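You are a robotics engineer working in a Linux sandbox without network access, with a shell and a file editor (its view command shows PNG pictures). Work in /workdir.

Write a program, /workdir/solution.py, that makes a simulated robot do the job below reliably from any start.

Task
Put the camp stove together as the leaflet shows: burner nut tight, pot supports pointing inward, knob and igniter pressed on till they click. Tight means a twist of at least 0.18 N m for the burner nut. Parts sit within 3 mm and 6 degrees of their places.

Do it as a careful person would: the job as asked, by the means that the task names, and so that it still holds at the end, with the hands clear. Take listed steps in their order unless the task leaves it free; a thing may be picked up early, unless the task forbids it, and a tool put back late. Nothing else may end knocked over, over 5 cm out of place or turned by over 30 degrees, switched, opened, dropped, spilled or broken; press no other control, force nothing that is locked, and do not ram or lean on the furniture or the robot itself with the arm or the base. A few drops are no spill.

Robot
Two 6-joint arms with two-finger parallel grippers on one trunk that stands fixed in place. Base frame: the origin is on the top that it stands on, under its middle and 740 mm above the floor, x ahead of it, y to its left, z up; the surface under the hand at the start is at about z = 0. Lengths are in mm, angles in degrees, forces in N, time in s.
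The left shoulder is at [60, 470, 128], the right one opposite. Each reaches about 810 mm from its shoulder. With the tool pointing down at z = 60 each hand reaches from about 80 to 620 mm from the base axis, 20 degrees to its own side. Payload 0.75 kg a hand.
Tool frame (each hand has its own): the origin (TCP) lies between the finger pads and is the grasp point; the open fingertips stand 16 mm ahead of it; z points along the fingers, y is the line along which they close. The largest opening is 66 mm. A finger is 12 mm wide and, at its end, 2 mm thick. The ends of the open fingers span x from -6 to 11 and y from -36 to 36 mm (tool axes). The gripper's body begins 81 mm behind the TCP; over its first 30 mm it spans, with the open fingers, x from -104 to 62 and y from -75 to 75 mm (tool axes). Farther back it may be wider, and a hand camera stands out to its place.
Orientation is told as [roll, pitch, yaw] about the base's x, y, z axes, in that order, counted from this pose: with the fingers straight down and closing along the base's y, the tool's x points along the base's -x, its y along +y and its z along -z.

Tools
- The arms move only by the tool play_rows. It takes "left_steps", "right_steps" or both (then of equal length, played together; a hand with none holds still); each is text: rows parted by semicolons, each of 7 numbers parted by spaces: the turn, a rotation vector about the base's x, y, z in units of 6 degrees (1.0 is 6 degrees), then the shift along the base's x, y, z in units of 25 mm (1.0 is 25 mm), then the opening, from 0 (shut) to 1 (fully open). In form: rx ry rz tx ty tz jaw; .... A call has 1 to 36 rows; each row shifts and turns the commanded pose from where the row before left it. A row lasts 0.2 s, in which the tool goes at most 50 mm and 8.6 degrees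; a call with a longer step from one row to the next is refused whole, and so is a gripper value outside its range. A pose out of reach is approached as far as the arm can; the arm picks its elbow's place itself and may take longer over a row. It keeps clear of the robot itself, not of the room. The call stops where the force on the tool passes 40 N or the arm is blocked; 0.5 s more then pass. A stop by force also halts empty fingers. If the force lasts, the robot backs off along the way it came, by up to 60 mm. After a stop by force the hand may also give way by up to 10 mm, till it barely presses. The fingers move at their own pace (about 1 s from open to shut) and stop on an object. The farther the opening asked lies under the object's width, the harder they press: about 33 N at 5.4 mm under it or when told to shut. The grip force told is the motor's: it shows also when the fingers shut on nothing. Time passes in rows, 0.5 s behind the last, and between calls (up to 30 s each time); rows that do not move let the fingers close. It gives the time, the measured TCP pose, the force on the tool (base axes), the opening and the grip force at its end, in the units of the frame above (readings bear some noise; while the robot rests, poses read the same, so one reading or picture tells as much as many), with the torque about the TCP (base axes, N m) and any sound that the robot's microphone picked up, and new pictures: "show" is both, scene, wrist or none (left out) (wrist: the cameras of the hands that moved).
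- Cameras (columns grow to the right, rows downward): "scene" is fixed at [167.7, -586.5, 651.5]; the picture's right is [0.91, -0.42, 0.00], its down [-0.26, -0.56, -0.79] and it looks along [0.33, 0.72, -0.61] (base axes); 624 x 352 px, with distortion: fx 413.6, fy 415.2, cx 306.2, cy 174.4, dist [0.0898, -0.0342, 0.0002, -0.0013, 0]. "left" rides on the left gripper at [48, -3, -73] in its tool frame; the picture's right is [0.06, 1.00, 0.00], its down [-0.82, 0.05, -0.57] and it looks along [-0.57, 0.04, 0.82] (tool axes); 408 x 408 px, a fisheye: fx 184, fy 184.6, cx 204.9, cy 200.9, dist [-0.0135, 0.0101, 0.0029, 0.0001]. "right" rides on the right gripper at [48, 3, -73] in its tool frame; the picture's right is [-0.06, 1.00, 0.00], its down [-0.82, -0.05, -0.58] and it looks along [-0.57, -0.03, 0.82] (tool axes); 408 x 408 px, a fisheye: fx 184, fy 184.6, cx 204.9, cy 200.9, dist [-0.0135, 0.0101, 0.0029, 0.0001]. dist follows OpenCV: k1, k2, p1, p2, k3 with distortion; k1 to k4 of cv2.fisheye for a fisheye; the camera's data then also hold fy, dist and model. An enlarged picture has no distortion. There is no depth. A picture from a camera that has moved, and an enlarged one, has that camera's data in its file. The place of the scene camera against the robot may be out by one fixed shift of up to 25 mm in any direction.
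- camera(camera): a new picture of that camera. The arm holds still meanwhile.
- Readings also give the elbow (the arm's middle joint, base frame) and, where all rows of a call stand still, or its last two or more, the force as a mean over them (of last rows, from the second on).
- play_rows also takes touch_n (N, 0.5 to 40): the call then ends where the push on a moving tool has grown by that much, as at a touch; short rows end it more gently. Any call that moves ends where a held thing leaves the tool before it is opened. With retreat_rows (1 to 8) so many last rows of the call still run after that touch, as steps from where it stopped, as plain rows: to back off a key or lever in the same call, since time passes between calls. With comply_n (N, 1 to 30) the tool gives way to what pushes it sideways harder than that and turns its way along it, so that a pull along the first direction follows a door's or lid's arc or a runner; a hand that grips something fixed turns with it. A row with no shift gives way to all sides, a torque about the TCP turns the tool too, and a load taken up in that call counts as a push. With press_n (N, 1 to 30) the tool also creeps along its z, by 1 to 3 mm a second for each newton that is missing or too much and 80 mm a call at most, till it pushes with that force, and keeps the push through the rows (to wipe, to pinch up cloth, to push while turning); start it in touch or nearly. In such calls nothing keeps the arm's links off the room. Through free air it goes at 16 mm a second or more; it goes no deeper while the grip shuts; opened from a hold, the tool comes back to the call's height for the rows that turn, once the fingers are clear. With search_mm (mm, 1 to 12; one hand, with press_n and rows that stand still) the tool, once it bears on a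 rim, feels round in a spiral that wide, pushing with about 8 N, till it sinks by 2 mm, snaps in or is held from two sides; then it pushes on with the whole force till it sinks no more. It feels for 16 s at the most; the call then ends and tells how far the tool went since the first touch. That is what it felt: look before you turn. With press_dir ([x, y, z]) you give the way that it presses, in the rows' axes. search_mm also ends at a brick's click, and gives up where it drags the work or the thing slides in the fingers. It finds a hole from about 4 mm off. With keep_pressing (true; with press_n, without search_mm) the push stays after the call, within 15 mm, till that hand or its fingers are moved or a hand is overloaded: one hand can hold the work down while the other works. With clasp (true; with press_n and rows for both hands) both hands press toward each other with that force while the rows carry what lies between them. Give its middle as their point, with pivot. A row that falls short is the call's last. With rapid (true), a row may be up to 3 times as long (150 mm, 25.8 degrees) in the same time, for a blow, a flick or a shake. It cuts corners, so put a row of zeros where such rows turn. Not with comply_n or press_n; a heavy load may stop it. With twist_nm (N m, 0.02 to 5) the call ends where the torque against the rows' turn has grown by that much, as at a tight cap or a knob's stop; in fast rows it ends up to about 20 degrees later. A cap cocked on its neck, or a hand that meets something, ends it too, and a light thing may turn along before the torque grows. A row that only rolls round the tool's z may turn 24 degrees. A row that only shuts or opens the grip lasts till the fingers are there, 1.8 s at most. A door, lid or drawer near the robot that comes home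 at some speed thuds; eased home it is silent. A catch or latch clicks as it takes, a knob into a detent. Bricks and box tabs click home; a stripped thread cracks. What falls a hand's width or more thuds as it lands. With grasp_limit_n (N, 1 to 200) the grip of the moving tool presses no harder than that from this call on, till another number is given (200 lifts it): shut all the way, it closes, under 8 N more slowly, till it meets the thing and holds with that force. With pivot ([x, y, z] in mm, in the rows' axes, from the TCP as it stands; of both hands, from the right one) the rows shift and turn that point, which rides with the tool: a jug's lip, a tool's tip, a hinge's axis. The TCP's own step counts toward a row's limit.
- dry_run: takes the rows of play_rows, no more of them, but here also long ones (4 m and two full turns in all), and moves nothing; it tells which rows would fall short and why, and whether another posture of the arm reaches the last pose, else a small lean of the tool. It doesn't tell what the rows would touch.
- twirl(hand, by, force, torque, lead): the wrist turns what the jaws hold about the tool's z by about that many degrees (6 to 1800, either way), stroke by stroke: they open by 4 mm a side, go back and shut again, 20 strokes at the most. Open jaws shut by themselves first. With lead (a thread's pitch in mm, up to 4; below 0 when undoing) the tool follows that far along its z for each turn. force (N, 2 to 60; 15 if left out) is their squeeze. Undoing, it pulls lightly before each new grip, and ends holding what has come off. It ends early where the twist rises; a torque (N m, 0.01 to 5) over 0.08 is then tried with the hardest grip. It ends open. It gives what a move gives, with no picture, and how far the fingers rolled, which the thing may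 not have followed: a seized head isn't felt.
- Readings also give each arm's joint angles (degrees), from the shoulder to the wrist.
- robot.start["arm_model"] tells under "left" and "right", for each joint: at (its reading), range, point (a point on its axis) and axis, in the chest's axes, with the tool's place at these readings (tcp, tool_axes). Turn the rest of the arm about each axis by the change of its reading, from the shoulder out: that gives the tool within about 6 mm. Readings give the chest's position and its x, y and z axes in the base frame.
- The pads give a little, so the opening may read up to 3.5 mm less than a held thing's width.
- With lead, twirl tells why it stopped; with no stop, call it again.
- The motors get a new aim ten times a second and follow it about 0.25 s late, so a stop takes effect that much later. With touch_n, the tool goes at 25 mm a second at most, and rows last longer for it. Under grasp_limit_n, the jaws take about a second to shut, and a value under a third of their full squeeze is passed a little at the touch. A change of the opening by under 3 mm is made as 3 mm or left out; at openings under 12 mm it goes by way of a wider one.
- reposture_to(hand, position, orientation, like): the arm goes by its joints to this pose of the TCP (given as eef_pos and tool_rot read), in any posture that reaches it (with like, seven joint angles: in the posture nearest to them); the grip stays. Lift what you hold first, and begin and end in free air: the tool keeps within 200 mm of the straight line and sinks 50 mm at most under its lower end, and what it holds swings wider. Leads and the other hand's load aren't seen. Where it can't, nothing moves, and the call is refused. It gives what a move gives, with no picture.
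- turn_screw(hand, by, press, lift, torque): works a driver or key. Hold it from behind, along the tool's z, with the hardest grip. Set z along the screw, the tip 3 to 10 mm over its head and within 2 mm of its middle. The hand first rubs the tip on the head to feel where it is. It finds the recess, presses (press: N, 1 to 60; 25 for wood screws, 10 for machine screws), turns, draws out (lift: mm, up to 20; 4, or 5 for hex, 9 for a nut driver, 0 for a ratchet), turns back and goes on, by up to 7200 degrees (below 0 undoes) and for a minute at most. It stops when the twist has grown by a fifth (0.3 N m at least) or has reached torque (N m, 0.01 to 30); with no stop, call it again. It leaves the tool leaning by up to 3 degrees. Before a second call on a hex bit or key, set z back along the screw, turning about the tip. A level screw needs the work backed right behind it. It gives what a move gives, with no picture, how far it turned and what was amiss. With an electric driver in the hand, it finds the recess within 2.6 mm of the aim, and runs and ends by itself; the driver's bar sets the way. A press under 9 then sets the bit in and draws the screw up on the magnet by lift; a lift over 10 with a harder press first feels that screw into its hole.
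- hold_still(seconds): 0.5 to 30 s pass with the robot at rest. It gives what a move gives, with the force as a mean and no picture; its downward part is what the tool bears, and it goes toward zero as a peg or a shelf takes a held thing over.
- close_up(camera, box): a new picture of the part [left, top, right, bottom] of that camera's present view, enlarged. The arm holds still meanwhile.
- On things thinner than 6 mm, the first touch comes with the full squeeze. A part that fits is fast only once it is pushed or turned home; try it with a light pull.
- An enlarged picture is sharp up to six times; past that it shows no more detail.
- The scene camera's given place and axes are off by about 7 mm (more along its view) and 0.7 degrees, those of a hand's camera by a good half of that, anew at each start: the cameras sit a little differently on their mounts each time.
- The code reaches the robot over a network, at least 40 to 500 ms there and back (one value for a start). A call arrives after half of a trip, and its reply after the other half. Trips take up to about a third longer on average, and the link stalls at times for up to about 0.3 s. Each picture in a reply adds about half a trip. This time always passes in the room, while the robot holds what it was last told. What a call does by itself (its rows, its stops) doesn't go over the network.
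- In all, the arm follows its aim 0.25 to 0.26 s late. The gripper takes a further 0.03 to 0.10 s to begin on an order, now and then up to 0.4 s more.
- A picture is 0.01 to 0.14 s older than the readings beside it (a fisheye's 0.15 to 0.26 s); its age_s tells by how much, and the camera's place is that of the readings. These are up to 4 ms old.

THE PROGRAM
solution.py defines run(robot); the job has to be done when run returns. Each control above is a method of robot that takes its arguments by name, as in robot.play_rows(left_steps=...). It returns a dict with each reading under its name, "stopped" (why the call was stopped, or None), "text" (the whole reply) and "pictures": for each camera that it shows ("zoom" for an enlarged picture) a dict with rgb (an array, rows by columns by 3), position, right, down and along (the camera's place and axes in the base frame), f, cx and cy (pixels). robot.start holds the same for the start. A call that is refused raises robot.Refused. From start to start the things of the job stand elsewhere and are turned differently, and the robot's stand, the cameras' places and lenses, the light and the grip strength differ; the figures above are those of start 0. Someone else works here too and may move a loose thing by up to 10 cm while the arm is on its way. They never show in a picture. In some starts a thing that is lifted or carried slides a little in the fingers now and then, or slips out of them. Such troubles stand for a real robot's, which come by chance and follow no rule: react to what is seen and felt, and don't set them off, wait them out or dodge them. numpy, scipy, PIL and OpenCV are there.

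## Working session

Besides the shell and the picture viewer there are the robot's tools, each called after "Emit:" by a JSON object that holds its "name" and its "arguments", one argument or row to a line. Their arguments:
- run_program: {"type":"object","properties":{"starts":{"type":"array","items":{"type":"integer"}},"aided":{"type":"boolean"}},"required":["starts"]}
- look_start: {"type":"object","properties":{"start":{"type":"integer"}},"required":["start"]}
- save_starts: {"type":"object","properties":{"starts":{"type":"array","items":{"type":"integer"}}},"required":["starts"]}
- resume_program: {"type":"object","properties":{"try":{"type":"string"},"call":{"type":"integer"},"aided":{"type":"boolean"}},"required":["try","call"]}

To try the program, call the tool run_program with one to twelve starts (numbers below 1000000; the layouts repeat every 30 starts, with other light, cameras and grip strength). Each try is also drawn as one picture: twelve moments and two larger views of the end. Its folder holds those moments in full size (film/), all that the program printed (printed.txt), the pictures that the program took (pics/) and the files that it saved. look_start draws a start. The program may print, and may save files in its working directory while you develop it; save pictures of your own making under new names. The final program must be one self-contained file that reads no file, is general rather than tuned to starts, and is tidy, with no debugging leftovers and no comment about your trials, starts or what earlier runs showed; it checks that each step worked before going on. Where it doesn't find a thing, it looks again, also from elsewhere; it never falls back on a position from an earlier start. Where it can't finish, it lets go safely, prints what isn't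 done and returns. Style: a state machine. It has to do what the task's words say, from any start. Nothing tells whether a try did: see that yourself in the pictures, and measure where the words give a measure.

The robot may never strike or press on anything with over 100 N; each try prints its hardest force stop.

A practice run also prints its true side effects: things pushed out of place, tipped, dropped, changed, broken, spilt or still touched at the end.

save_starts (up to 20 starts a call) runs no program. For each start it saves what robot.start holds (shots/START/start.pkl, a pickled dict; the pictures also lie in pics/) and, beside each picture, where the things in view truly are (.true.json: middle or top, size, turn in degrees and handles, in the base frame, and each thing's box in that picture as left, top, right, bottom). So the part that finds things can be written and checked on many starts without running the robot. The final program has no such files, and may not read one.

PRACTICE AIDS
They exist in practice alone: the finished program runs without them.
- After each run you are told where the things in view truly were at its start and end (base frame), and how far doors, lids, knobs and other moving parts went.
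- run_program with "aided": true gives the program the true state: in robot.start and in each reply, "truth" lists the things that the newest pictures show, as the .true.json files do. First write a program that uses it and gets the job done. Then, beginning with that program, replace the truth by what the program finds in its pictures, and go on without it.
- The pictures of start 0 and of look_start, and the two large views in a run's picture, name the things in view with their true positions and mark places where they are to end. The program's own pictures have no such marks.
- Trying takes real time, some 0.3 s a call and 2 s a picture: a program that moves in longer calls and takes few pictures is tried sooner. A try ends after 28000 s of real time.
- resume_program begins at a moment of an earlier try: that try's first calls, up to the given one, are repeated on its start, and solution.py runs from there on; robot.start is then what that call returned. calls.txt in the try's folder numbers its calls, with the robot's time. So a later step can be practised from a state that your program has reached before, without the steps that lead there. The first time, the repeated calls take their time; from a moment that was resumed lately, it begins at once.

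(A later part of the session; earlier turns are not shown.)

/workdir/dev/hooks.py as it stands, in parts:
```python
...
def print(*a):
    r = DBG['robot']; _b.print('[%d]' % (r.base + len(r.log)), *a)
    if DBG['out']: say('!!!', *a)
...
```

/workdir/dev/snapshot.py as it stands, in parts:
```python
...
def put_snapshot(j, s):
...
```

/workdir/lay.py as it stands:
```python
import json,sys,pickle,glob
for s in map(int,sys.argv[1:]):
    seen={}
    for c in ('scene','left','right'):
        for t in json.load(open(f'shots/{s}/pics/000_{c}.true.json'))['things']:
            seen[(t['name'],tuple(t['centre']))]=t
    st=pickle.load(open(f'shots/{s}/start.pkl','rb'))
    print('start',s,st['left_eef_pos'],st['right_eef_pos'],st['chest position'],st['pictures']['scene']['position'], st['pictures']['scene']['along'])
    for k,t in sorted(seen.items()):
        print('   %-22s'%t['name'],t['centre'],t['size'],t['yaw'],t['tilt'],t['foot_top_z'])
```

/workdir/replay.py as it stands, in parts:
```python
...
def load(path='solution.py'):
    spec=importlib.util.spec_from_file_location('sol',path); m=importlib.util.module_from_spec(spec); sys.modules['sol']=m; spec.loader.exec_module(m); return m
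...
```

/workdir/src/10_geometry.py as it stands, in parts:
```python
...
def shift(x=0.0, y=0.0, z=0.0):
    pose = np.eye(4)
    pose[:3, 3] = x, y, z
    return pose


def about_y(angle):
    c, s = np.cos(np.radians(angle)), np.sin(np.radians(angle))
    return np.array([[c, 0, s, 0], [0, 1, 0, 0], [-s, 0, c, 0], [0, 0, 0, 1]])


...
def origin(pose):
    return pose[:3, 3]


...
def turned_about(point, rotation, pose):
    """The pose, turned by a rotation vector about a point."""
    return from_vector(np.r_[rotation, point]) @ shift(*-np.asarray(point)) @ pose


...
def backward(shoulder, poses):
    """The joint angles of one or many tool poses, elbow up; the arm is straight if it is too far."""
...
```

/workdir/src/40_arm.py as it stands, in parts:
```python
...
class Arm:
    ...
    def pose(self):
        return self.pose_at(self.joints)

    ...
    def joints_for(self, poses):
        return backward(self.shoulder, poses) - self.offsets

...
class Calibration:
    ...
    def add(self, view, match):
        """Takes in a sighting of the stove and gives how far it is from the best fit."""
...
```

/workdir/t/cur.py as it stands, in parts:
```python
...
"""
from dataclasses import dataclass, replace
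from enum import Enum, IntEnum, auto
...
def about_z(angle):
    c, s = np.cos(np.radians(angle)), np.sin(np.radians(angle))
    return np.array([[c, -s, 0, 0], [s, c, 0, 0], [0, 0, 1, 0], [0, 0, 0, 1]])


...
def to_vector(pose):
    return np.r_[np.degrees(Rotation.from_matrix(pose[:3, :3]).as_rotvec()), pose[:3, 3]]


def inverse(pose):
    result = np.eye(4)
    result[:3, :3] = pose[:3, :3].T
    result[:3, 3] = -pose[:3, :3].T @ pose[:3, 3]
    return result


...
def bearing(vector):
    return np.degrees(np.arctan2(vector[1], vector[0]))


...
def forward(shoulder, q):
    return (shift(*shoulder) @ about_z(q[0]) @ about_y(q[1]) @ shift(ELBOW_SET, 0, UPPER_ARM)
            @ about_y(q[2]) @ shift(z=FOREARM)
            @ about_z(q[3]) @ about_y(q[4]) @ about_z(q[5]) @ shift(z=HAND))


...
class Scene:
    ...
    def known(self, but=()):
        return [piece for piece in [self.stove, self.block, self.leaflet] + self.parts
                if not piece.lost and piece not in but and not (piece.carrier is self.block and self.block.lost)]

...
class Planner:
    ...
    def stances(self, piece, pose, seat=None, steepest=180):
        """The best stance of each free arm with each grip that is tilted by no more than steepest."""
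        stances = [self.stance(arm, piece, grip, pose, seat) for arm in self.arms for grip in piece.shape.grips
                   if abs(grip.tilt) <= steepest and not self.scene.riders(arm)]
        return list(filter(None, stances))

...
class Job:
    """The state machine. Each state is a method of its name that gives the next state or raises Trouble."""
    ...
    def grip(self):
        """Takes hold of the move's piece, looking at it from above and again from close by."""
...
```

```bash
cd /workdir && cat > t/cmd.py <<'E'
import pickle,numpy as np,sys
exec(open('src/10_geometry.py').read())
np.set_printoptions(precision=2,suppress=True,linewidth=220)
def rp(r,side):
    p=shift(*r[side+'_eef_pos']); p[:3,:3]=Rotation.from_euler('xyz',r[side+'_tool_rot'],degrees=True).as_matrix(); return p@about_y(180)
def trace(run):
    d=pickle.load(open('runs/%s/log.pkl'%run,'rb')); s=d['start']; out=[]
    sh={k:np.add(s['arm_model'][k]['point'][1],s['chest position']) for k in ('left','right')}
    cmd={k:rp(s,k) for k in sh}; meas={k:rp(s,k) for k in sh}
    for i,(n,k,r) in enumerate(d['log']):
        if n!='play_rows' or isinstance(r,tuple): continue
        side='left' if 'left_steps' in k else 'right'
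        rows=np.array([[float(x) for x in row.split()] for row in k[side+'_steps'].split(';')]); c=cmd[side]; qs=[backward(sh[side],c)]
        for row in rows:
            c=shift(*row[3:6]*25)@turned_about(origin(c),row[:3]*6,c); qs.append(backward(sh[side],c))
        odd=r['stopped'] or 'out of reach' in r['text'] or 'press_n' in k
        m=rp(r,side); out.append(dict(i=i+1,side=side,qs=np.array(qs),before=backward(sh[side],meas[side]),after=backward(sh[side],m),odd=odd,read=np.delete(r[side+'_joint angles'],2),dp=origin(c)-origin(m),F=r[side+'_force'],w=r[side+'_width']))
        cmd[side]=m if odd else c; meas[side]=m
    return out
if __name__=='__main__':
    for o in trace('013_start6')[:110]:
        print(o['i'],o['side'][0],len(o['qs'])-1,'move',o['after']-o['before'],'lead',o['qs'][-1]-o['after'],'dp',o['dp'].round(1),'ODD' if o['odd'] else '')
E
python3 - < t/cmd.py | cut -c1-170 | sed -n '1,24p;50,85p'
```

```text
1 l 12 move [ 33.01 -40.45  40.71  -0.46  -1.64  43.  ] lead [-0.75 -0.03  0.78  0.41 -0.82 -0.76] dp [-0.  -1.5 -4. ] 
2 r 14 move [-44.67 -52.97  65.07   1.   -13.28 -54.73] lead [ 1.24 -0.19  1.38 -1.01 -1.47  1.16] dp [-0.1  1.3 -6.5] 
5 l 14 move [-50.92  38.34 -42.12  -8.42   9.89 -62.69] lead [ 0.02  0.41 -0.37 -0.34 -0.    0.09] dp [ 0.  -2.1 -0.9] 
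7 l 7 move [  8.66   8.73 -14.5    8.53   0.16  10.09] lead [-0.22  0.53 -0.87  0.11  0.32 -0.04] dp [ 0.2 -2.5  0.3] 
10 l 11 move [ -8.85 -16.32  25.91  -0.8   -9.69  52.37] lead [-0.58 -1.16  0.96  0.83 -0.58 -0.51] dp [-2.5  2.4  2.6] 
14 l 7 move [  2.85  21.78 -19.44  -2.4   -1.06  -0.78] lead [-0.1   0.47 -0.67  0.52 -0.21 -0.37] dp [ 2.7 -2.4 -0.6] 
16 l 11 move [ -0.47 -36.85  53.9   -0.32 -37.5   -2.27] lead [-0.62 -0.42  0.67  1.12 -0.96 -1.4 ] dp [-0.8  0.1 -0.6] 
18 l 19 move [  -3.57   38.93  -52.85    1.27   36.23 -110.78] lead [ 0.31  0.03  0.   -1.17 -0.75  0.42] dp [ 0.  -3.1 -0.1] 
20 l 35 move [  5.85   0.4   -2.78  -0.29   2.28 220.07] lead [-0.08 -1.98  2.68  0.73 -3.17 -0.03] dp [1.7 0.8 2.6] 
22 l 35 move [  44.81  -53.9    50.84    0.05    1.45 -110.  ] lead [-0.48 -0.26  1.23  0.64 -0.65 -0.81] dp [-2.2  0.9 -5.5] 
23 r 12 move [ 47.6   30.64 -28.29  -0.91  -1.37   0.96] lead [ 0.85  0.61 -0.08 -1.08 -0.92  0.82] dp [ 0.9  4.8 -3.7] 
27 r 7 move [  0.53  22.49 -21.89   1.33  -0.33   1.65] lead [ 0.59  0.77 -0.94 -0.96  0.02  0.51] dp [ 0.6  4.  -1.8] 
29 r 11 move [  0.04 -37.33  54.92  -0.31 -37.91   0.31] lead [ 0.79  0.08  0.07 -1.38 -0.84  1.21] dp [0.4 2.6 0. ] 
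31 r 19 move [  -3.55   39.63  -54.65    1.72   37.37 -110.97] lead [ 0.1  -1.05  2.07 -0.54 -3.32 -0.19] dp [ 2.8  2.1 -2.1] 
33 r 35 move [  5.55   0.01  -1.15  -0.23   1.33 219.53] lead [-0.22 -0.59  0.36  1.07 -0.74 -0.25] dp [-1.1  1.9  3.3] 
35 r 10 move [  0.1  -17.29   8.47   8.7   12.09 -47.08] lead [ 0.11 -0.6   0.4   0.39 -0.09 -0.38] dp [-2.9 -0.9  2.4] 
44 r 7 move [ -8.08   9.03 -13.75  -9.22  -0.56 -10.1 ] lead [ 0.15  0.58 -0.49 -0.37 -0.16 -0.14] dp [ 1.9  2.2 -2.2] 
48 r 6 move [  1.19  -1.83   5.21 -16.63 -15.83  -0.12] lead [ 0.16 -0.61 -0.26 -0.22  0.2   0.49] dp [-1.2 -0.6  6.8] 
52 r 10 move [-24.4  -28.89  35.15   6.83 -11.96 -21.92] lead [ 0.21 -0.23  0.71 -0.6  -0.7   0.81] dp [ 0.  -0.7 -2. ] 
56 r 6 move [-0.72  2.24 -3.12  9.23 19.17 -1.54] lead [ 0.39  0.68  0.27 -0.45 -0.71  0.33] dp [ 2.3  1.9 -5.2] 
61 r 7 move [  8.15 -12.77  11.8    5.74   7.38   8.73] lead [ 0.75  0.04  1.08 -0.15 -0.26  0.41] dp [-3.6  0.4 -5.4] 
63 r 9 move [-25.69  -5.13   8.01  -5.62  -9.07 -37.1 ] lead [ 1.03 -0.52  1.55 -1.13 -1.4   1.03] dp [-1.4 -0.2 -6.2] 
64 l 13 move [-47.73  36.56 -39.92  -9.62   9.18 -61.21] lead [ 0.09  0.2  -0.34 -0.44  0.11 -0.08] dp [-0.1 -1.3  0.6] 
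68 l 7 move [  8.25   9.09 -15.88   8.79   0.45   9.56] lead [ 0.36  0.15 -0.37 -0.29  0.13  0.29] dp [1.9 0.6 0.8] 
112 l 10 move [  0.09  -3.   -12.4   -0.03  15.41  -0.25] lead [-0.19 -1.04 -1.37  0.66  0.44 -0.29] dp [ 1.7 -1.9 17.8] 
113 l 5 move [-0.    0.48 -2.11  0.16  1.86  0.14] lead [-0.46  0.51 -1.17  1.01  0.24 -0.38] dp [ 0.6 -3.1  1.4] 
116 l 10 move [  8.16 -29.84  46.94   1.12 -17.32  -1.25] lead [-0.28 -0.62  0.25  0.61 -0.37 -0.87] dp [-0.2  0.1  3.4] 
118 l 10 move [  0.19   7.51  11.05  -0.84 -18.22   0.1 ] lead [-0.27  1.07 -0.53  0.82 -0.18 -1.28] dp [ 1.5 -1.6 -5.3] 
120 l 7 move [ 0.06  2.61  0.2   0.52 -2.38 -0.4 ] lead [-0.36  1.09 -0.63  0.75 -0.33 -1.1 ] dp [ 1.4 -2.8 -5. ] 
121 l 3 move [-0.09  0.07 -0.09 -0.21 -0.3  -0.03] lead [-0.42  1.06 -1.17  0.42 -0.2  -0.66] dp [ 2.4 -6.1 -2.2] 
122 l 2 move [-0.04  0.07 -0.1  -0.27  0.02  0.15] lead [-0.38  0.99 -1.07  0.69 -0.22 -0.81] dp [ 2.8 -5.1 -2.2] 
123 l 6 move [ 0.02 -1.63 -1.07 -0.15  2.98 -0.02] lead [-0.41 -0.36 -1.2   0.76  0.06 -0.75] dp [ 4.1 -6.6  8.6] 
124 l 11 move [ -0.11  -7.57 -10.85   0.12  18.4   -0.16] lead [-0.3  -0.67 -0.82  0.53 -0.01 -0.4 ] dp [ 1.9 -3.1  9.5] 
126 l 11 move [ -8.53  28.59 -45.02  -0.18  16.34   1.38] lead [-0.25  1.11 -2.23  0.72  0.67 -0.33] dp [ 2.7 -4.4  1.5] 
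128 l 7 move [ 0.11  0.9   2.7   0.27 -3.72 -0.39] lead [-0.13  0.51 -0.6   0.67 -0.07 -0.53] dp [ 2.1 -1.4 -1.7] 
131 l 3 move [ 0.02  0.05  1.6  -0.22 -1.56  0.06] lead [-0.32 -0.86 -0.73  0.61  0.36 -0.59] dp [-0.1 -1.9 12.4] 
132 l 3 move [-0.   -0.07 -0.3   0.17  0.79  0.01] lead [-0.38 -0.93 -1.15  0.8   0.28 -0.61] dp [ 0.8 -3.3 15.5] 
133 l 3 move [-0.01 -0.02 -0.05  0.04 -0.34 -0.09] lead [-0.43 -1.03 -0.36  0.74 -0.   -0.58] dp [-0.7 -2.1 12.1] 
134 l 3 move [-0.16 -0.08  0.23  0.02 -0.16 -0.15] lead [-0.33 -1.04 -0.37  0.5   0.15 -0.25] dp [-0.8 -1.6 12.3] 
137 l 3 move [ 0.02  0.02  0.42 -0.03 -0.13  0.03] lead [-0.13 -1.28 -0.44  0.47  0.19 -0.13] dp [ 0.9 -0.8 15. ] 
138 l 3 move [ 0.01 -0.3  -0.   -0.09  0.25  0.6 ] lead [-0.09 -1.18 -1.1   0.52  0.27 -0.61] dp [ 2.4 -2.3 17.8] 
139 l 3 move [ 0.02  0.07 -0.17  0.14 -0.35 -0.68] lead [-0.08 -0.05 -0.91  0.62  0.13 -0.59] dp [ 2.7 -1.8  5.5] 
140 l 3 move [ 0.06  0.02  0.22 -0.25  0.26  0.09] lead [-0.12 -0.1  -0.45  0.56  0.27 -0.31] dp [ 1.  -0.3  3.3] 
143 l 3 move [ 0.03  0.    0.05 -0.01 -0.25  0.15] lead [-0.15  0.02 -1.36  0.93  0.54 -0.28] dp [ 3.  -1.8  7.2] 
144 l 8 move [-0.04 -0.02  1.3   0.34 -1.76 -0.11] lead [-0.15  0.26 -0.44  0.75  0.14 -0.19] dp [ 1.4 -0.4 -0.2] 
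145 l 14 move [ 0.    0.82  5.26 -0.01 -6.36  0.46] lead [-0.16  0.65 -0.56  0.58  0.14 -0.75] dp [ 0.9 -0.9 -3.4] 
146 l 8 move [ 0.    0.03  0.29  0.03 -0.14 -0.3 ] lead [-0.16  0.75 -1.12  0.62  1.45 -0.53] dp [-0.2  0.9 -1.9] 
147 l 8 move [ 0.07  0.51  0.06 -0.07  0.13  0.07] lead [-0.23  0.88 -0.47  0.63  1.24 -0.61] dp [-2.   2.6 -6.7] 
148 l 2 move [ 0.03 -0.08  0.17 -0.11 -0.2   0.09] lead [-0.19 -0.79 -0.75  0.97  0.39 -0.57] dp [ 2.5 -1.7 11.7] 
149 l 2 move [ 0.01 -0.02  0.03 -0.   -0.    0.01] lead [-0.2  -0.77 -0.78  0.98  0.39 -0.57] dp [ 2.5 -1.8 11.6] 
150 l 9 move [  0.11  -1.55 -12.14   0.06  13.53   0.19] lead [-0.3  -1.27 -1.24  0.85  0.67 -0.56] dp [ 0.5 -0.9 19.2] 
151 l 5 move [-0.06  0.02 -0.32  0.19  0.7  -0.13] lead [-0.46 -1.35 -0.33  0.66  0.01 -0.67] dp [-1.7 -1.5 15. ] 
154 l 14 move [ -6.43 -54.44  72.54   1.09 -20.01  -6.4 ] lead [-0.59  0.08  0.51  0.81 -0.86 -0.98] dp [-0.3 -0.5 -2.9] 
156 l 10 move [  0.46  11.03  11.43  -0.13 -20.56   0.53] lead [-0.57  1.47 -0.13  1.31 -0.55 -1.98] dp [ 0.4 -0.4 -6.8] 
158 l 7 move [ 0.06  2.85  0.96  0.1  -3.81 -0.51] lead [-0.88  1.39 -0.    1.39 -0.71 -2.11] dp [-1.4 -0.6 -6.9] 
159 l 3 move [-0.15 -0.23  0.26  0.17 -0.42 -0.35] lead [-0.9   0.32 -0.07  1.23 -0.49 -1.79] dp [-1.2 -2.2 -1.1] 
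160 l 2 move [-0.02 -0.08  0.07 -0.02  0.01  0.1 ] lead [-0.88  0.4  -0.14  1.25 -0.5  -1.89] dp [-0.9 -2.5 -1.2] 
161 l 6 move [-0.25 -2.71 -1.04 -0.1   4.13  0.02] lead [-0.63  0.39 -0.97  0.9  -0.32 -1.34] dp [ 1.9 -6.8  2.7] 
162 l 11 move [  0.03  -9.6  -12.61  -0.24  22.54   0.42] lead [-0.66 -0.21 -0.41  0.51 -0.63 -0.73] dp [ 0.1 -4.4  3.7] 
164 l 15 move [  5.97  53.43 -72.89  -0.84  19.02   5.43] lead [-0.15  0.28 -0.94  0.34  0.   -0.36] dp [ 1.3 -2.7  2.7] 
```

```bash
cd /workdir && cat > t/cmd2.py <<'E'
__name__='x'
exec(open('t/cmd.py').read())
T=trace('013_start6')
for side in ('left','right'):
    D=np.array([o['after']-o['read'] for o in T if o['side']==side]); print(side,'mean',D.mean(0),'std',D.std(0),'diffstd',np.diff(D,axis=0).std(0)/1.41)
for o in T[50:72]: print(o['i'],o['after'],o['read'],o['after']-o['read'])
d=pickle.load(open('runs/013_start6/log.pkl','rb'))
for i in range(118,128):
    n,k,r=d['log'][i]; print(i+1,n,r.get('right_eef_pos'),r.get('right_tool_rot'),r.get('right_joint angles'),r.get('left_eef_pos'),r.get('left_tool_rot'))
E
python3 - < t/cmd2.py | cut -c1-200
```

```text
left mean [-107.46   -0.13    0.11   -7.82   -0.01   27.72] std [24.02  0.05  0.08  5.84  0.06 77.64] diffstd [18.8   0.05  0.08  3.69  0.06 38.52]
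right mean [-0.01 -0.07  0.    0.    0.07  0.04] std [0.03 0.05 0.08 0.05 0.08 0.05] diffstd [0.03 0.05 0.07 0.04 0.06 0.05]
113 [-58.1   37.74  49.73  -3.89  83.02  -2.79] [58.1 37.9 49.6  3.9 83.   2.8] [-116.2    -0.16    0.13   -7.79    0.02   -5.59]
116 [-49.95   7.9   96.66  -2.77  65.7   -4.04] [49.9  8.  96.6  2.8 65.7  4. ] [-99.85  -0.1    0.06  -5.57   0.    -8.04]
118 [-49.76  15.4  107.72  -3.61  47.48  -3.94] [ 49.7  15.5 107.6   3.6  47.5   3.9] [-99.46  -0.1    0.12  -7.21  -0.02  -7.84]
120 [-49.69  18.02 107.92  -3.08  45.1   -4.34] [ 49.7  18.2 107.7   3.1  45.2   4.3] [-99.39  -0.18   0.22  -6.18  -0.1   -8.64]
121 [-49.78  18.09 107.82  -3.29  44.8   -4.37] [ 49.8  18.2 107.7   3.3  44.8   4.3] [-99.58  -0.11   0.12  -6.59   0.    -8.67]
122 [-49.82  18.16 107.72  -3.56  44.82  -4.22] [ 49.8  18.3 107.6   3.6  44.8   4.1] [-99.62  -0.14   0.12  -7.16   0.02  -8.32]
123 [-49.8   16.53 106.65  -3.71  47.8   -4.24] [ 49.8  16.7 106.5   3.7  47.9   4.2] [-99.6   -0.17   0.15  -7.41  -0.1   -8.44]
124 [-49.91   8.96  95.8   -3.59  66.2   -4.4 ] [49.9  9.1 95.7  3.6 66.2  4.4] [-99.81  -0.14   0.1   -7.19  -0.    -8.8 ]
126 [-58.44  37.54  50.79  -3.78  82.54  -3.01] [58.5 37.7 50.6  3.8 82.6  3. ] [-116.94   -0.16    0.19   -7.58   -0.06   -6.01]
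128 [-58.33  38.45  53.48  -3.51  78.82  -3.4 ] [58.3 38.7 53.3  3.5 78.9  3.4] [-116.63   -0.25    0.18   -7.01   -0.08   -6.8 ]
131 [-58.31  38.49  55.09  -3.73  77.26  -3.34] [58.3 38.6 55.   3.7 77.3  3.3] [-116.61   -0.11    0.09   -7.43   -0.04   -6.64]
132 [-58.31  38.42  54.78  -3.56  78.05  -3.34] [58.3 38.6 54.6  3.6 78.2  3.4] [-116.61   -0.18    0.18   -7.16   -0.15   -6.74]
133 [-58.32  38.4   54.74  -3.52  77.71  -3.43] [58.3 38.6 54.6  3.6 77.8  3.4] [-116.62   -0.2     0.14   -7.12   -0.09   -6.83]
134 [-58.48  38.33  54.97  -3.49  77.54  -3.58] [58.5 38.5 54.7  3.5 77.7  3.5] [-116.98   -0.17    0.27   -6.99   -0.16   -7.08]
137 [-58.46  38.34  55.39  -3.52  77.41  -3.55] [58.5 38.5 55.3  3.5 77.4  3.5] [-116.96   -0.16    0.09   -7.02    0.01   -7.05]
138 [-58.45  38.04  55.38  -3.61  77.65  -2.94] [58.5 38.3 55.1  3.6 77.8  3. ] [-116.95   -0.26    0.28   -7.21   -0.15   -5.94]
139 [-58.43  38.11  55.22  -3.47  77.31  -3.62] [58.4 38.3 55.1  3.5 77.3  3.6] [-116.83   -0.19    0.12   -6.97    0.01   -7.22]
140 [-58.37  38.13  55.43  -3.72  77.56  -3.53] [58.4 38.3 55.3  3.7 77.6  3.5] [-116.77   -0.17    0.13   -7.42   -0.04   -7.03]
143 [-58.34  38.13  55.49  -3.73  77.32  -3.38] [58.4 38.3 55.3  3.7 77.4  3.4] [-116.74   -0.17    0.19   -7.43   -0.08   -6.78]
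144 [-58.38  38.11  56.78  -3.39  75.55  -3.48] [58.4 38.3 56.7  3.4 75.6  3.4] [-116.78   -0.19    0.08   -6.79   -0.05   -6.88]
145 [-58.38  38.93  62.05  -3.4   69.2   -3.02] [58.4 39.1 61.9  3.4 69.2  3. ] [-116.78   -0.17    0.15   -6.8    -0.     -6.02]
146 [-58.38  38.96  62.33  -3.36  69.06  -3.32] [58.4 39.1 62.2  3.4 69.1  3.3] [-116.78   -0.14    0.13   -6.76   -0.04   -6.62]
119 close_up None None None None None
120 play_rows [274.3, -427.1, 234.9] [1.0, 0.2, 8.3] [10.4, -26.5, 0.0, 114.3, 1.1, 92.5, 2.1] [328.4, 141.6, 21.2] [-3.2, -8.7, -43.1]
121 play_rows [274.3, -427.1, 235.0] [1.0, 0.2, 8.3] [10.4, -26.5, 0.0, 114.3, 1.0, 92.5, 2.1] [328.5, 139.7, 21.3] [-3.4, -9.0, -43.0]
122 play_rows [274.3, -427.1, 235.0] [1.0, 0.2, 8.3] [10.4, -26.5, 0.0, 114.3, 1.0, 92.5, 2.1] [328.1, 138.7, 21.3] [-3.6, -9.0, -43.0]
123 play_rows [274.3, -427.1, 235.0] [1.0, 0.2, 8.3] [10.4, -26.5, 0.0, 114.3, 1.0, 92.5, 2.1] [327.2, 138.7, 37.0] [-3.8, -8.7, -43.0]
124 play_rows [274.3, -427.1, 235.0] [1.0, 0.2, 8.3] [10.4, -26.5, 0.0, 114.3, 1.0, 92.5, 2.1] [326.5, 135.4, 141.3] [-4.2, -8.7, -44.0]
125 close_up None None None None None
126 play_rows [274.3, -427.2, 235.0] [1.0, 0.2, 8.3] [10.4, -26.5, 0.0, 114.3, 1.0, 92.5, 2.1] [342.9, -15.8, 140.9] [-4.3, -8.9, -54.9]
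127 close_up None None None None None
128 play_rows [274.3, -427.2, 235.0] [1.0, 0.2, 8.3] [10.3, -26.5, 0.0, 114.3, 1.0, 92.5, 2.1] [346.6, -17.7, 118.4] [-4.1, -9.0, -54.2]
```

```bash
cd /workdir && cat > t/cmd3.py <<'E'
__name__='x'
exec(open('t/cmd.py').read())
B=np.array([0.08, 0.60, 0.27, 0.11, 0.13, 0.09])
R=[]
for run in ('013_start6','013_start2'):
  T=trace(run); M={m['i']:m for m in pickle.load(open('runs/%s/moves.pkl'%run,'rb'))}
  for o in T:
    m=M.get(o['i'])
    if m and not m['touching'] and len(m['path'])==1 and o['side']=='right':
        dq=o['qs'][-1]-o['qs'][0]; mv=o['after']-o['before']; want=m['path'][-1]-m['before']
        R.append((dq,mv,want,o))
for dq,mv,want,o in R[20:50]: print(o['i'],'cmd',dq,'want',want,'got',mv)
E=np.array([mv-want for dq,mv,want,o in R]); print(np.corrcoef(E.T)); print(E.std(0))
sh=np.array([60,-470,128.]); X=[]
for dq,mv,want,o in R:
    a=forward(sh,o['before']+want); b=forward(sh,o['after']); Z=about_z(o['before'][0])[:3,:3]
    X.append(np.r_[Z.T@to_vector(b@inverse(a))[:3],Z.T@(origin(b)-origin(a))])
X=np.array(X); print(X.std(0)); print(np.corrcoef(X.T))
E
python3 - < t/cmd3.py | cut -c1-200
```

```text
331 cmd [ 0.06  0.06 -0.16  0.11  0.12  0.01] want [ 0.06  0.07 -0.17  0.11  0.13  0.01] got [-0.02  0.02 -0.36  0.24  0.55 -0.03]
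341 cmd [ 0.93 -1.67  1.79 -2.06 -1.65  1.21] want [ 0.43 -1.49  1.89 -1.79 -1.57  0.62] got [ 0.56 -1.26  1.68 -1.87 -1.65  0.68]
342 cmd [-0.29 -0.23  0.18  0.32  0.36 -0.26] want [-0.13 -0.23  0.21  0.08  0.08 -0.07] got [ 0.03 -0.51  0.77 -0.05 -0.34  0.03]
343 cmd [-0.16  1.43 -1.    0.14  0.37 -0.11] want [-0.16  0.28 -0.56  0.14  0.42 -0.1 ] got [-0.15  0.21 -1.33  0.18  1.25 -0.24]
344 cmd [ 0.    0.12  1.22 -0.29 -1.04  0.35] want [-0.01  0.07  0.77 -0.05 -0.82  0.14] got [-0.02 -0.03  0.93 -0.06 -1.22  0.15]
366 cmd [ 0.31  0.11 -0.03 -0.   -0.19  0.32] want [ 0.31  0.11 -0.02  0.01 -0.19  0.3 ] got [ 0.23  0.14  0.11  0.08 -0.18  0.18]
367 cmd [ 0.08 -0.04 -0.53 -0.08 -0.02  0.13] want [ 0.08 -0.04 -0.14 -0.06 -0.02  0.12] got [ 0.45  0.12 -0.07 -0.3  -0.1   0.71]
368 cmd [-0.53 -1.39 -0.04  0.48  0.24 -0.79] want [-0.37 -0.16 -0.06  0.24  0.09 -0.59] got [-0.44 -0.37 -0.21  0.37  0.23 -0.92]
369 cmd [ 0.23  1.46  0.64 -0.35 -0.38  0.53] want [ 0.07  0.21  0.15 -0.13 -0.14  0.34] got [-0.02  0.33  0.19 -0.05 -0.25 -0.01]
379 cmd [-0.02  0.77  0.2  -0.31 -0.54  1.08] want [-0.02  0.75  0.22 -0.08 -0.58  0.88] got [ 0.02  0.83  0.31 -0.05 -0.96  0.91]
380 cmd [-0.04 -1.28 -0.63 -0.05  0.64 -0.03] want [-0.04 -0.08 -0.09 -0.04  0.38 -0.02] got [ 0.01 -0.05 -0.27 -0.2   0.86  0.37]
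381 cmd [-0.05 -0.03  0.72  0.39 -0.75 -0.56] want [-0.05 -0.03  0.18  0.16 -0.48 -0.39] got [-0.02  0.03  0.37  0.08 -1.02 -0.56]
382 cmd [-0.03 -0.06 -0.74  0.09  0.81  0.34] want [-0.03 -0.06 -0.19  0.09  0.54  0.17] got [ 0.   -0.06 -0.19  0.04  0.95  0.22]
385 cmd [ 0.    0.03 -0.08  0.02 -0.59  0.06] want [ 0.    0.03 -0.08  0.03 -0.33  0.05] got [ 0.03  0.05 -0.53 -0.03 -0.23  0.43]
386 cmd [-0.02 -0.01  0.98  0.07 -0.1  -0.56] want [-0.02 -0.01  0.45  0.06 -0.1  -0.38] got [-0.02 -0.03  0.49  0.16 -0.17 -0.55]
401 cmd [ 0.22  0.27  0.52  0.04 -0.87 -1.28] want [ 0.24  0.31  0.45 -0.   -0.84 -1.09] got [ 0.14  0.05  0.5   0.05 -0.94 -1.07]
402 cmd [ 0.09  0.26 -0.59 -0.05  0.36 -0.02] want [ 0.09  0.26 -0.05 -0.05  0.11 -0.02] got [ 0.04  0.26 -0.03  0.02  0.07  0.03]
405 cmd [-0.43  0.52 -0.89  1.    0.82 -0.2 ] want [-0.27  0.52 -0.9   0.78  0.81 -0.22] got [ 0.03  0.57 -0.73  0.72  0.83 -0.42]
406 cmd [-0.29 -1.15 -0.34  0.07  0.05  0.38] want [-0.29 -0.06 -0.17  0.06 -0.02  0.19] got [-0.34 -0.01 -0.24  0.1   0.14  0.06]
409 cmd [-0.12 -0.5   1.53  0.45 -1.29 -0.25] want [-0.12 -0.48  0.97  0.4  -1.03 -0.07] got [ 0.01 -0.1   0.94  0.19 -1.15  0.07]
410 cmd [-0.13 -0.35 -0.04  0.21  0.41 -0.13] want [-0.12 -0.38  0.03  0.21  0.12 -0.14] got [-0.01 -0.16 -0.06  0.    0.32  0.  ]
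411 cmd [-0.12 -0.2   0.07  0.22 -0.46 -0.14] want [-0.12 -0.22  0.09  0.2  -0.2  -0.14] got [-0.07 -0.48  0.24  0.27 -0.47 -0.09]
412 cmd [-0.04  1.37 -0.53 -0.3   0.45 -0.05] want [-0.04  0.26 -0.15 -0.06  0.26 -0.06] got [-0.15  0.04 -0.18  0.11  0.54 -0.15]
427 cmd [-0.11  0.06 -0.65  0.04 -0.11 -0.29] want [-0.11  0.04 -0.1   0.02 -0.1  -0.28] got [-0.13  0.11 -0.01 -0.01 -0.09 -0.33]
437 cmd [ 0.11  1.81 -0.95 -0.83  0.48 -0.47] want [ 0.1   0.74 -0.68 -0.62  0.36 -0.26] got [ 0.05  0.26 -0.57 -0.65  0.6  -0.23]
438 cmd [ 0.06  0.45 -0.03  0.04 -0.54 -0.03] want [ 0.06  0.48 -0.11  0.03 -0.24 -0.03] got [-0.03  0.36 -0.15 -0.02 -0.62 -0.24]
439 cmd [0.09 0.09 0.62 0.2  0.63 0.39] want [0.09 0.12 0.05 0.05 0.38 0.21] got [ 0.15  0.45 -0.07  0.02  0.75  0.35]
440 cmd [-0.22 -1.41 -0.1   0.05 -0.54 -0.33] want [-0.06 -0.33  0.12  0.03 -0.37 -0.14] got [-0.03 -0.03  0.09  0.23 -0.33 -0.04]
458 cmd [ 0.16  0.14 -0.86  0.04  0.37  0.51] want [ 0.11  0.16 -0.33  0.04  0.11  0.32] got [-0.04  0.32 -0.31  0.06  0.33  0.44]
459 cmd [ 0.14 -1.38 -0.01  0.   -0.48 -0.32] want [ 0.15 -0.17 -0.03 -0.02 -0.21 -0.12] got [ 0.03 -0.18 -0.03  0.06 -0.49 -0.3 ]
[[ 1.   -0.22  0.24 -0.56 -0.27  0.5 ]
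 [-0.22  1.   -0.85  0.46  0.81 -0.32]
 [ 0.24 -0.85  1.   -0.47 -0.94  0.32]
 [-0.56  0.46 -0.47  1.    0.51 -0.63]
 [-0.27  0.81 -0.94  0.51  1.   -0.33]
 [ 0.5  -0.32  0.32 -0.63 -0.33  1.  ]]
[0.1  0.38 0.53 0.18 0.56 0.23]
[0.18 0.42 0.19 0.71 0.74 1.77]
[[ 1.    0.51  0.36 -0.03  0.16 -0.15]
 [ 0.51  1.    0.23 -0.26  0.1  -0.54]
 [ 0.36  0.23  1.    0.05  0.33 -0.1 ]
 [-0.03 -0.26  0.05  1.    0.03  0.1 ]
 [ 0.16  0.1   0.33  0.03  1.   -0.06]
 [-0.15 -0.54 -0.1   0.1  -0.06  1.  ]]
```

```bash
cd /workdir && cat > off.py <<'E'
# offline job from a snapshot: from off import *; job=load_job('013_start6',514)
import pickle,glob,numpy as np,time
exec(''.join(open(f).read() for f in sorted(glob.glob('/workdir/src/*.py'))).replace('from dataclasses import','from dataclasses import',1)); exec(open('/workdir/dev/snapshot.py').read())
np.set_printoptions(precision=1,suppress=True,linewidth=220)
class _R:
    class Refused(Exception): pass
def load_job(run,call):
    d=pickle.load(open('/workdir/runs/%s/log.pkl'%run,'rb')); r=_R(); r.start=d['start']; job=Job(r)
    for n,k,q in d['log'][:call-d.get('base',0)]:
        if not isinstance(q,tuple): job.link.readings.update(q)
    put_snapshot(job,pickle.load(open('/workdir/runs/%s/snaps.pkl'%run,'rb'))[call]); return job
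def show(st): return '%s t%d %s q%s c%.1f %s' % (st.arm.side, st.grip.tilt, origin(st.tool).round(), st.arm.joints_for(st.tool).round(), st.cost, st.in_way.shape.name if st.in_way else '') if st else '-'
E
python3 - <<'E'
from off import *
job=load_job('013_start6',514); sc=job.scene; P=job.planner; ig=sc.igniter
for p in sc.known(): print(p.shape.name, origin(p.pose), round(bearing(p.pose[:3,0])), round(bearing(p.pose[:3,2])), p.firm,p.home)
print('takes'); [print(show(s)) for s in P.stances(ig,ig.pose)]
print('puts'); [print(show(s)) for s in P.stances(ig,sc.stove.pose@ig.seats[0].pose,ig.seats[0],45)]
E
grep "truth push\|igniter" runs/013_start6/say.txt | head -8 | cut -c1-150; python3 lay.py 6
```

```text
stove base [335.8 -23.9   0. ] -86 0 False False
wooden block [ 304.4 -246.5    0. ] -84 0 False False
leaflet [616. 160.   0.] -20 0 False False
air collar [335.8 -23.9  20.9] -86 0 True True
wind guard [335.8 -23.9  39.2] -86 0 True True
burner head [335.8 -23.9  41.5] -86 0 True True
flame disc [335.8 -23.9  65.8] -86 0 True True
burner nut [335.8 -23.9  76.3] -86 0 True True
pot support [290.2  15.2  23.7] 139 0 True True
pot support [381.4 -62.9  23.1] -41 0 True True
pot support [296.8 -69.4  24.1] -131 0 True True
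pot support [374.8  21.7  24. ] 49 0 True False
igniter [ 343.5 -131.3   10. ] -1 -1 False False
gas knob [413.5 240.6   0. ] 0 0 False False
takes
puts
left t0 [233.  -2.  39.] q[-68.  34.  75.  -4.  71. -67.] c0.1 
left t10 [231.  -2.  40.] q[-72.  31.  82.   6.  63. -64.] c0.1 
left t20 [229.  -2.  41.] q[-74.  25.  93.  14.  48. -52.] c0.1 
left t30 [228.  -0.  41.] q[-75.  21. 104.  25.  33. -55.] c0.1 
left t40 [226.  -4.  41.] q[ -83.   43.   68.   34.   86. -121.] c0.5 
left t-15 [225.  -6.  39.] q[-74.  40.  66.   9.  83.  54.] c0.1 
left t-45 [221.  -8.  35.] q[-84.  51.  56.  35.  98.  54.] c0.6 
left t-40 [221.  -6.  36.] q[-84.  44.  68.  34.  86.  59.] c0.4 
right t0 [233.  -1.  39.] q[69. 34. 76.  2. 71. 56.] c0.1 
right t10 [231.  -1.  40.] q[71. 29. 86. -4. 57. 31.] c0.0 
right t20 [229.  -2.  41.] q[ 73.  24.  96. -13.  45.  40.] c0.0 
right t30 [228.  -4.  41.] q[ 73.  20. 106. -20.  28.  38.] c0.1 
right t40 [227.   1.  41.] q[ 82.  53.  50. -30. 103. 129.] c0.5 
right t-15 [224.   1.  39.] q[ 76.  36.  74. -14.  75. -72.] c0.1 
right t-45 [221.   4.  35.] q[ 84.  52.  56. -36.  99. -55.] c0.6 
right t-40 [223.   5.  36.] q[ 82.  55.  48. -30. 104. -51.] c0.3 
[9 13s]   missing ['wooden block', 'air collar', 'wind guard', 'burner head', 'flame disc', 'burner nut', 'igniter', 'gas knob'] leaflet None
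[42 76s]     see igniter 0.75 104 at [ 343.5 -131.3    8.8] off [ 0.7  0.2 -0.   1.2  1.5  5.5]
[42 76s]     see igniter 0.14 19 at [ 347.7 -140.9    4.7] off [13.7 -0.6  0.   5.3 -0.9  6.1]
[42 76s]     see igniter 0.27 38 at [ 363.7 -154.5   10.9] off [-0.1  1.6 -0.  -0.9 -9.3 -5.2]
[42 76s]     see igniter 0.19 25 at [ 370.4 -137.3   12.9] off [-12.7   0.1  -0.   -2.9  -8.1   2. ]
[42 76s]     see igniter 0.45 58 at [ 384.5 -132.     8.8] off [  1.3   0.2  -0.    1.2  -0.9 -13.6]
[42 76s]     see igniter 0.17 22 at [ 373.  -125.3    8. ] off [ 9.1 -0.2  0.   2.   7.8 -2. ]
[42 76s]     see igniter 0.22 32 at [ 364.6 -121.6    9. ] off [ 0.1 -1.8  0.   1.  10.2  5.2]
start 6 [375.6, 181.3, 217.0] [341.6, -86.9, 244.8] [-0.1, -0.1, 127.9] [-511.   618.2  850.2] [ 0.6126 -0.535  -0.5818]
   brass air collar       [83.0, 107.0, 9.0] [24.0, 23.0, 18.0] 147.0 0 [0.0, 18.0]
   burner nut             [340.0, 273.0, 6.0] [26.0, 25.0, 12.0] 68.0 0 [0.0, 12.0]
   camp stove base        [320.0, -22.0, 43.0] [160.0, 206.0, 85.0] -89.0 0 [0.0, 85.0]
   copper burner head     [182.0, 195.0, 12.0] [38.0, 36.0, 23.0] 1.0 0 [0.0, 23.0]
   flame disc             [134.0, 10.0, 5.0] [46.0, 44.0, 9.0] -2.0 0 [0.0, 9.0]
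   leaflet                [583.0, 125.0, 133.0] [420.0, 193.0, 265.0] -85.0 0 [0.0, 265.0]
   pot support            [266.0, -215.0, 43.0] [40.0, 5.0, 74.0] 96.0 0 [6.0, 80.0]
   pot support            [273.0, -282.0, 43.0] [40.0, 5.0, 74.0] -84.0 0 [6.0, 80.0]
   pot support            [330.0, -207.0, 43.0] [40.0, 5.0, 74.0] 96.0 0 [6.0, 80.0]
   pot support            [338.0, -275.0, 43.0] [40.0, 5.0, 74.0] -84.0 0 [6.0, 80.0]
   push igniter           [359.0, -132.0, 10.0] [20.0, 20.0, 33.0] -167.0 90 [0.0, 20.0]
   red gas knob           [410.0, 239.0, 10.0] [30.0, 30.0, 19.0] -68.0 0 [0.0, 19.0]
   slotted wooden block   [334.0, -241.0, 10.0] [150.0, 180.0, 20.0] -84.0 0 [0.0, 20.0]
   wind guard             [325.0, 135.0, 7.0] [58.0, 58.0, 13.0] 6.0 0 [0.0, 13.0]
```

View /workdir/runs/013_start6/film.png

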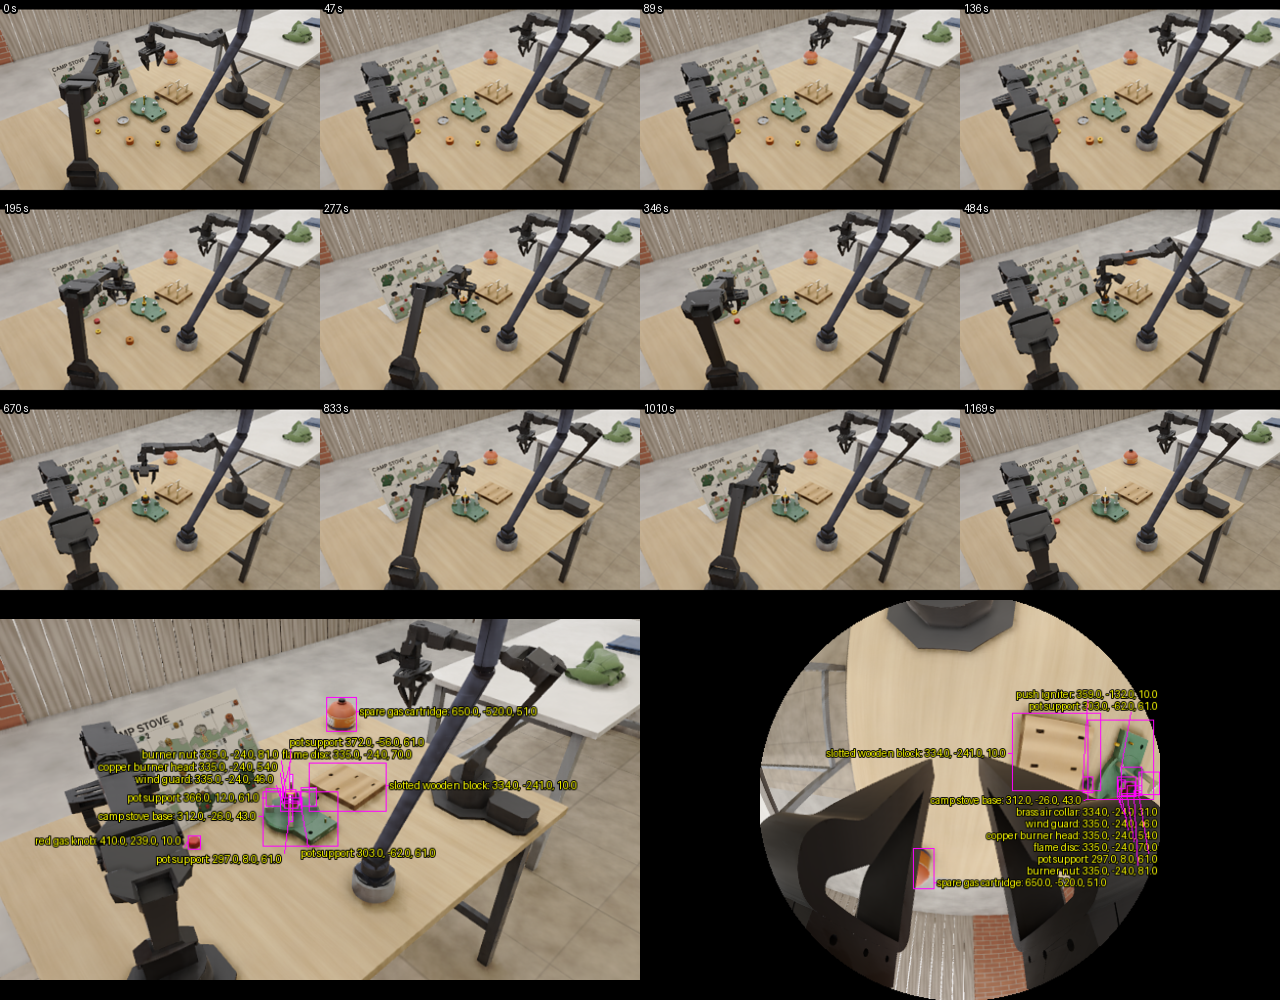

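```bash
cd /workdir && head -40 runs/013_start0/say.txt | cut -c1-170; python3 lay.py 0 | grep -i "stove\|start"; python3 - <<'E'
import pickle,cv2,numpy as np
d=pickle.load(open('/workdir/runs/013_start0/log.pkl','rb')); ims=[]
for i,(n,k,r) in enumerate(d['log'][:30]):
    if n in('camera','close_up') and i>5:
        p=list(r['pictures'].values())[0]; im=cv2.resize(cv2.imdecode(p['rgb'],1)[...,::-1],(256,256)); cv2.putText(im,str(i+1),(5,20),0,.7,(0,255,255),2); ims.append(im)
ims=(ims+[ims[0]*0]*10)[:10]
cv2.imwrite('/workdir/t/m.png',np.vstack([np.hstack(ims[:5]),np.hstack(ims[5:])]))
E
```

```text
[0 0s] PREPARE
[3 7s]     see fingers 0.99 75 at [277.2 432.3 210.1] off [ 0.1 -0.1 -0.1 -2.2  0.4  7.2]
[4 7s]     see fingers 0.97 73 at [ 277.6 -433.9  221.8] off [-0.2 -0.   0.3 -2.6 -2.7 -3. ]
[4 7s] SURVEY
[6 12s]     seek GREEN 0.9 [472.2  82.4] -120
[7 12s]     see stove base 0.92 241 at [473.   86.8   7.4] off [ 2.6 -1.5  3.4 -4.2 -1.4  7.4]
[7 12s]   missing ['wooden block', 'air collar', 'wind guard', 'burner head', 'flame disc', 'burner nut', 'igniter', 'gas knob'] leaflet None
[7 12s] CALIBRATE
[9 18s]     seek GREEN 0.83 [486.6  76.1] -120
[10 18s]     see stove base 0.90 236 at [486.3  81.2  12.6] off [ 3.4 -1.2  3.1 -4.3 -2.8 12.6]
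[11 18s]     see stove base 0.90 236 at [486.4  81.3  12.6] off [ 3.4 -1.3 -0.  -0.1 -0.  12.6]
[11 18s]    cal 0.2 [ 0.  -0.1  0.4  0.4  3.2 -0.1 -0.   0.  -0.   0.  -0.  -0. ] [ 468.4  101.3 -116.9]
[13 24s]     see stove base 0.95 244 at [462.7  96.3   0.7] off [-0.1 -0.2  0.1  7.  -2.8  0.7]
[13 24s]    cal 0.5 [-0.   0.1  0.2  0.6  3.2  3.5 -0.   0.   0.   0.  -0.  -0. ] [ 461.4   92.9 -120.4]
[15 28s]     see stove base 0.86 226 at [461.6  93.1  -0.2] off [-0.  -0.1 -0.  -0.3  0.1 -0.2]
[15 28s]    cal 0.4 [-0.   0.1  0.2  0.7  3.3  3.6  0.   0.   0.  -0.  -0.  -0. ] [ 461.7   92.7 -120.6]
[17 34s]     see stove base 0.92 217 at [461.6  92.1  -0.1] off [-0.3  0.1  0.1  0.6  0.3 -0.1]
[17 34s]    cal 0.9 [ 0.   0.1  0.2  0.7  3.1  3.7  0.1  0.1  0.  -0.4  0.1  0. ] [ 462.2   92.1 -120.6]
[19 44s]     see stove base 0.93 210 at [461.8  92.6   0.1] off [-0.1  0.1 -0.1 -0.3 -0.6  0.1]
[19 44s]    cal 0.6 [ 0.   0.1  0.2  0.7  3.1  3.7  0.   0.1  0.  -0.3  0.2  0. ] [ 462.    92.2 -120.7]
[22 56s]     seek GREEN 0.56 [474.3  68.4] -120
[23 56s]     see stove base 0.31 82 at [487.   95.7  -6.8] off [ -0.7   0.8  -5.3 -15.8  19.7  -6.8]
[23 56s] !!! calibrate: the stove is not where it was
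[23 56s] RECOVER
[25 61s] SURVEY
[28 67s]     seek GREEN 0.9 [459.3  94.4] -120
[29 67s]     see stove base 0.90 238 at [462.4  91.8  -0.2] off [ 0.1 -0.1 -0.7  0.6  4.  -0.2]
[29 67s]   missing ['wooden block', 'air collar', 'wind guard', 'burner head', 'flame disc', 'burner nut', 'igniter', 'gas knob'] leaflet None
[29 67s] CALIBRATE
[31 72s]     seek GREEN 0.9 [459.7  93.9] -120
[32 72s]     see stove base 0.90 238 at [462.5  92.2   0.2] off [ 0.1  0.1 -0.6  0.1  3.3  0.2]
[33 72s]     see stove base 0.91 239 at [462.5  92.1   0. ] off [0.1 0.  0.  0.1 0.1 0. ]
[33 72s]    cal 0.2 [-0.  -0.1  0.4  0.5  3.2 -0.  -0.   0.  -0.   0.  -0.  -0. ] [ 467.8  101.2 -116.9]
[35 78s]     see stove base 0.94 242 at [463.   96.8   0.2] off [-0.1 -0.  -0.   6.1 -2.3  0.2]
[35 78s]    cal 0.5 [-0.  -0.1  0.5  0.5  3.2  3.6 -0.   0.   0.   0.   0.  -0. ] [ 460.4   92.9 -120.5]
[37 82s]     see stove base 0.86 226 at [460.5  93.5  -0.4] off [-0.  -0.1 -0.  -0.6 -0.2 -0.4]
[37 82s]    cal 0.4 [-0.   0.   0.3  0.6  3.3  3.8  0.   0.1  0.1 -0.   0.   0. ] [ 460.9   92.6 -120.7]
[39 88s]     see stove base 0.91 216 at [460.9  92.1  -0. ] off [-0.3  0.   0.1  0.5  0.3 -0. ]
[39 88s]    cal 0.7 [ 0.   0.   0.3  0.7  3.1  3.8  0.1  0.1  0.  -0.3  0.1  0. ] [ 461.5   92.2 -120.7]
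[41 98s]     see stove base 0.93 212 at [461.5  92.7  -0. ] off [-0.2  0.1 -0.1 -0.5 -0.3 -0. ]
start 0 [296.7, 191.9, 258.7] [268.1, -106.6, 274.2] [0.1, -0.0, 128.1] [ 167.7 -586.5  651.5] [ 0.3293  0.7168 -0.6146]
   camp stove base        [452.0, 102.0, 43.0] [160.0, 206.0, 85.0] -121.0 0 [0.0, 85.0]
```

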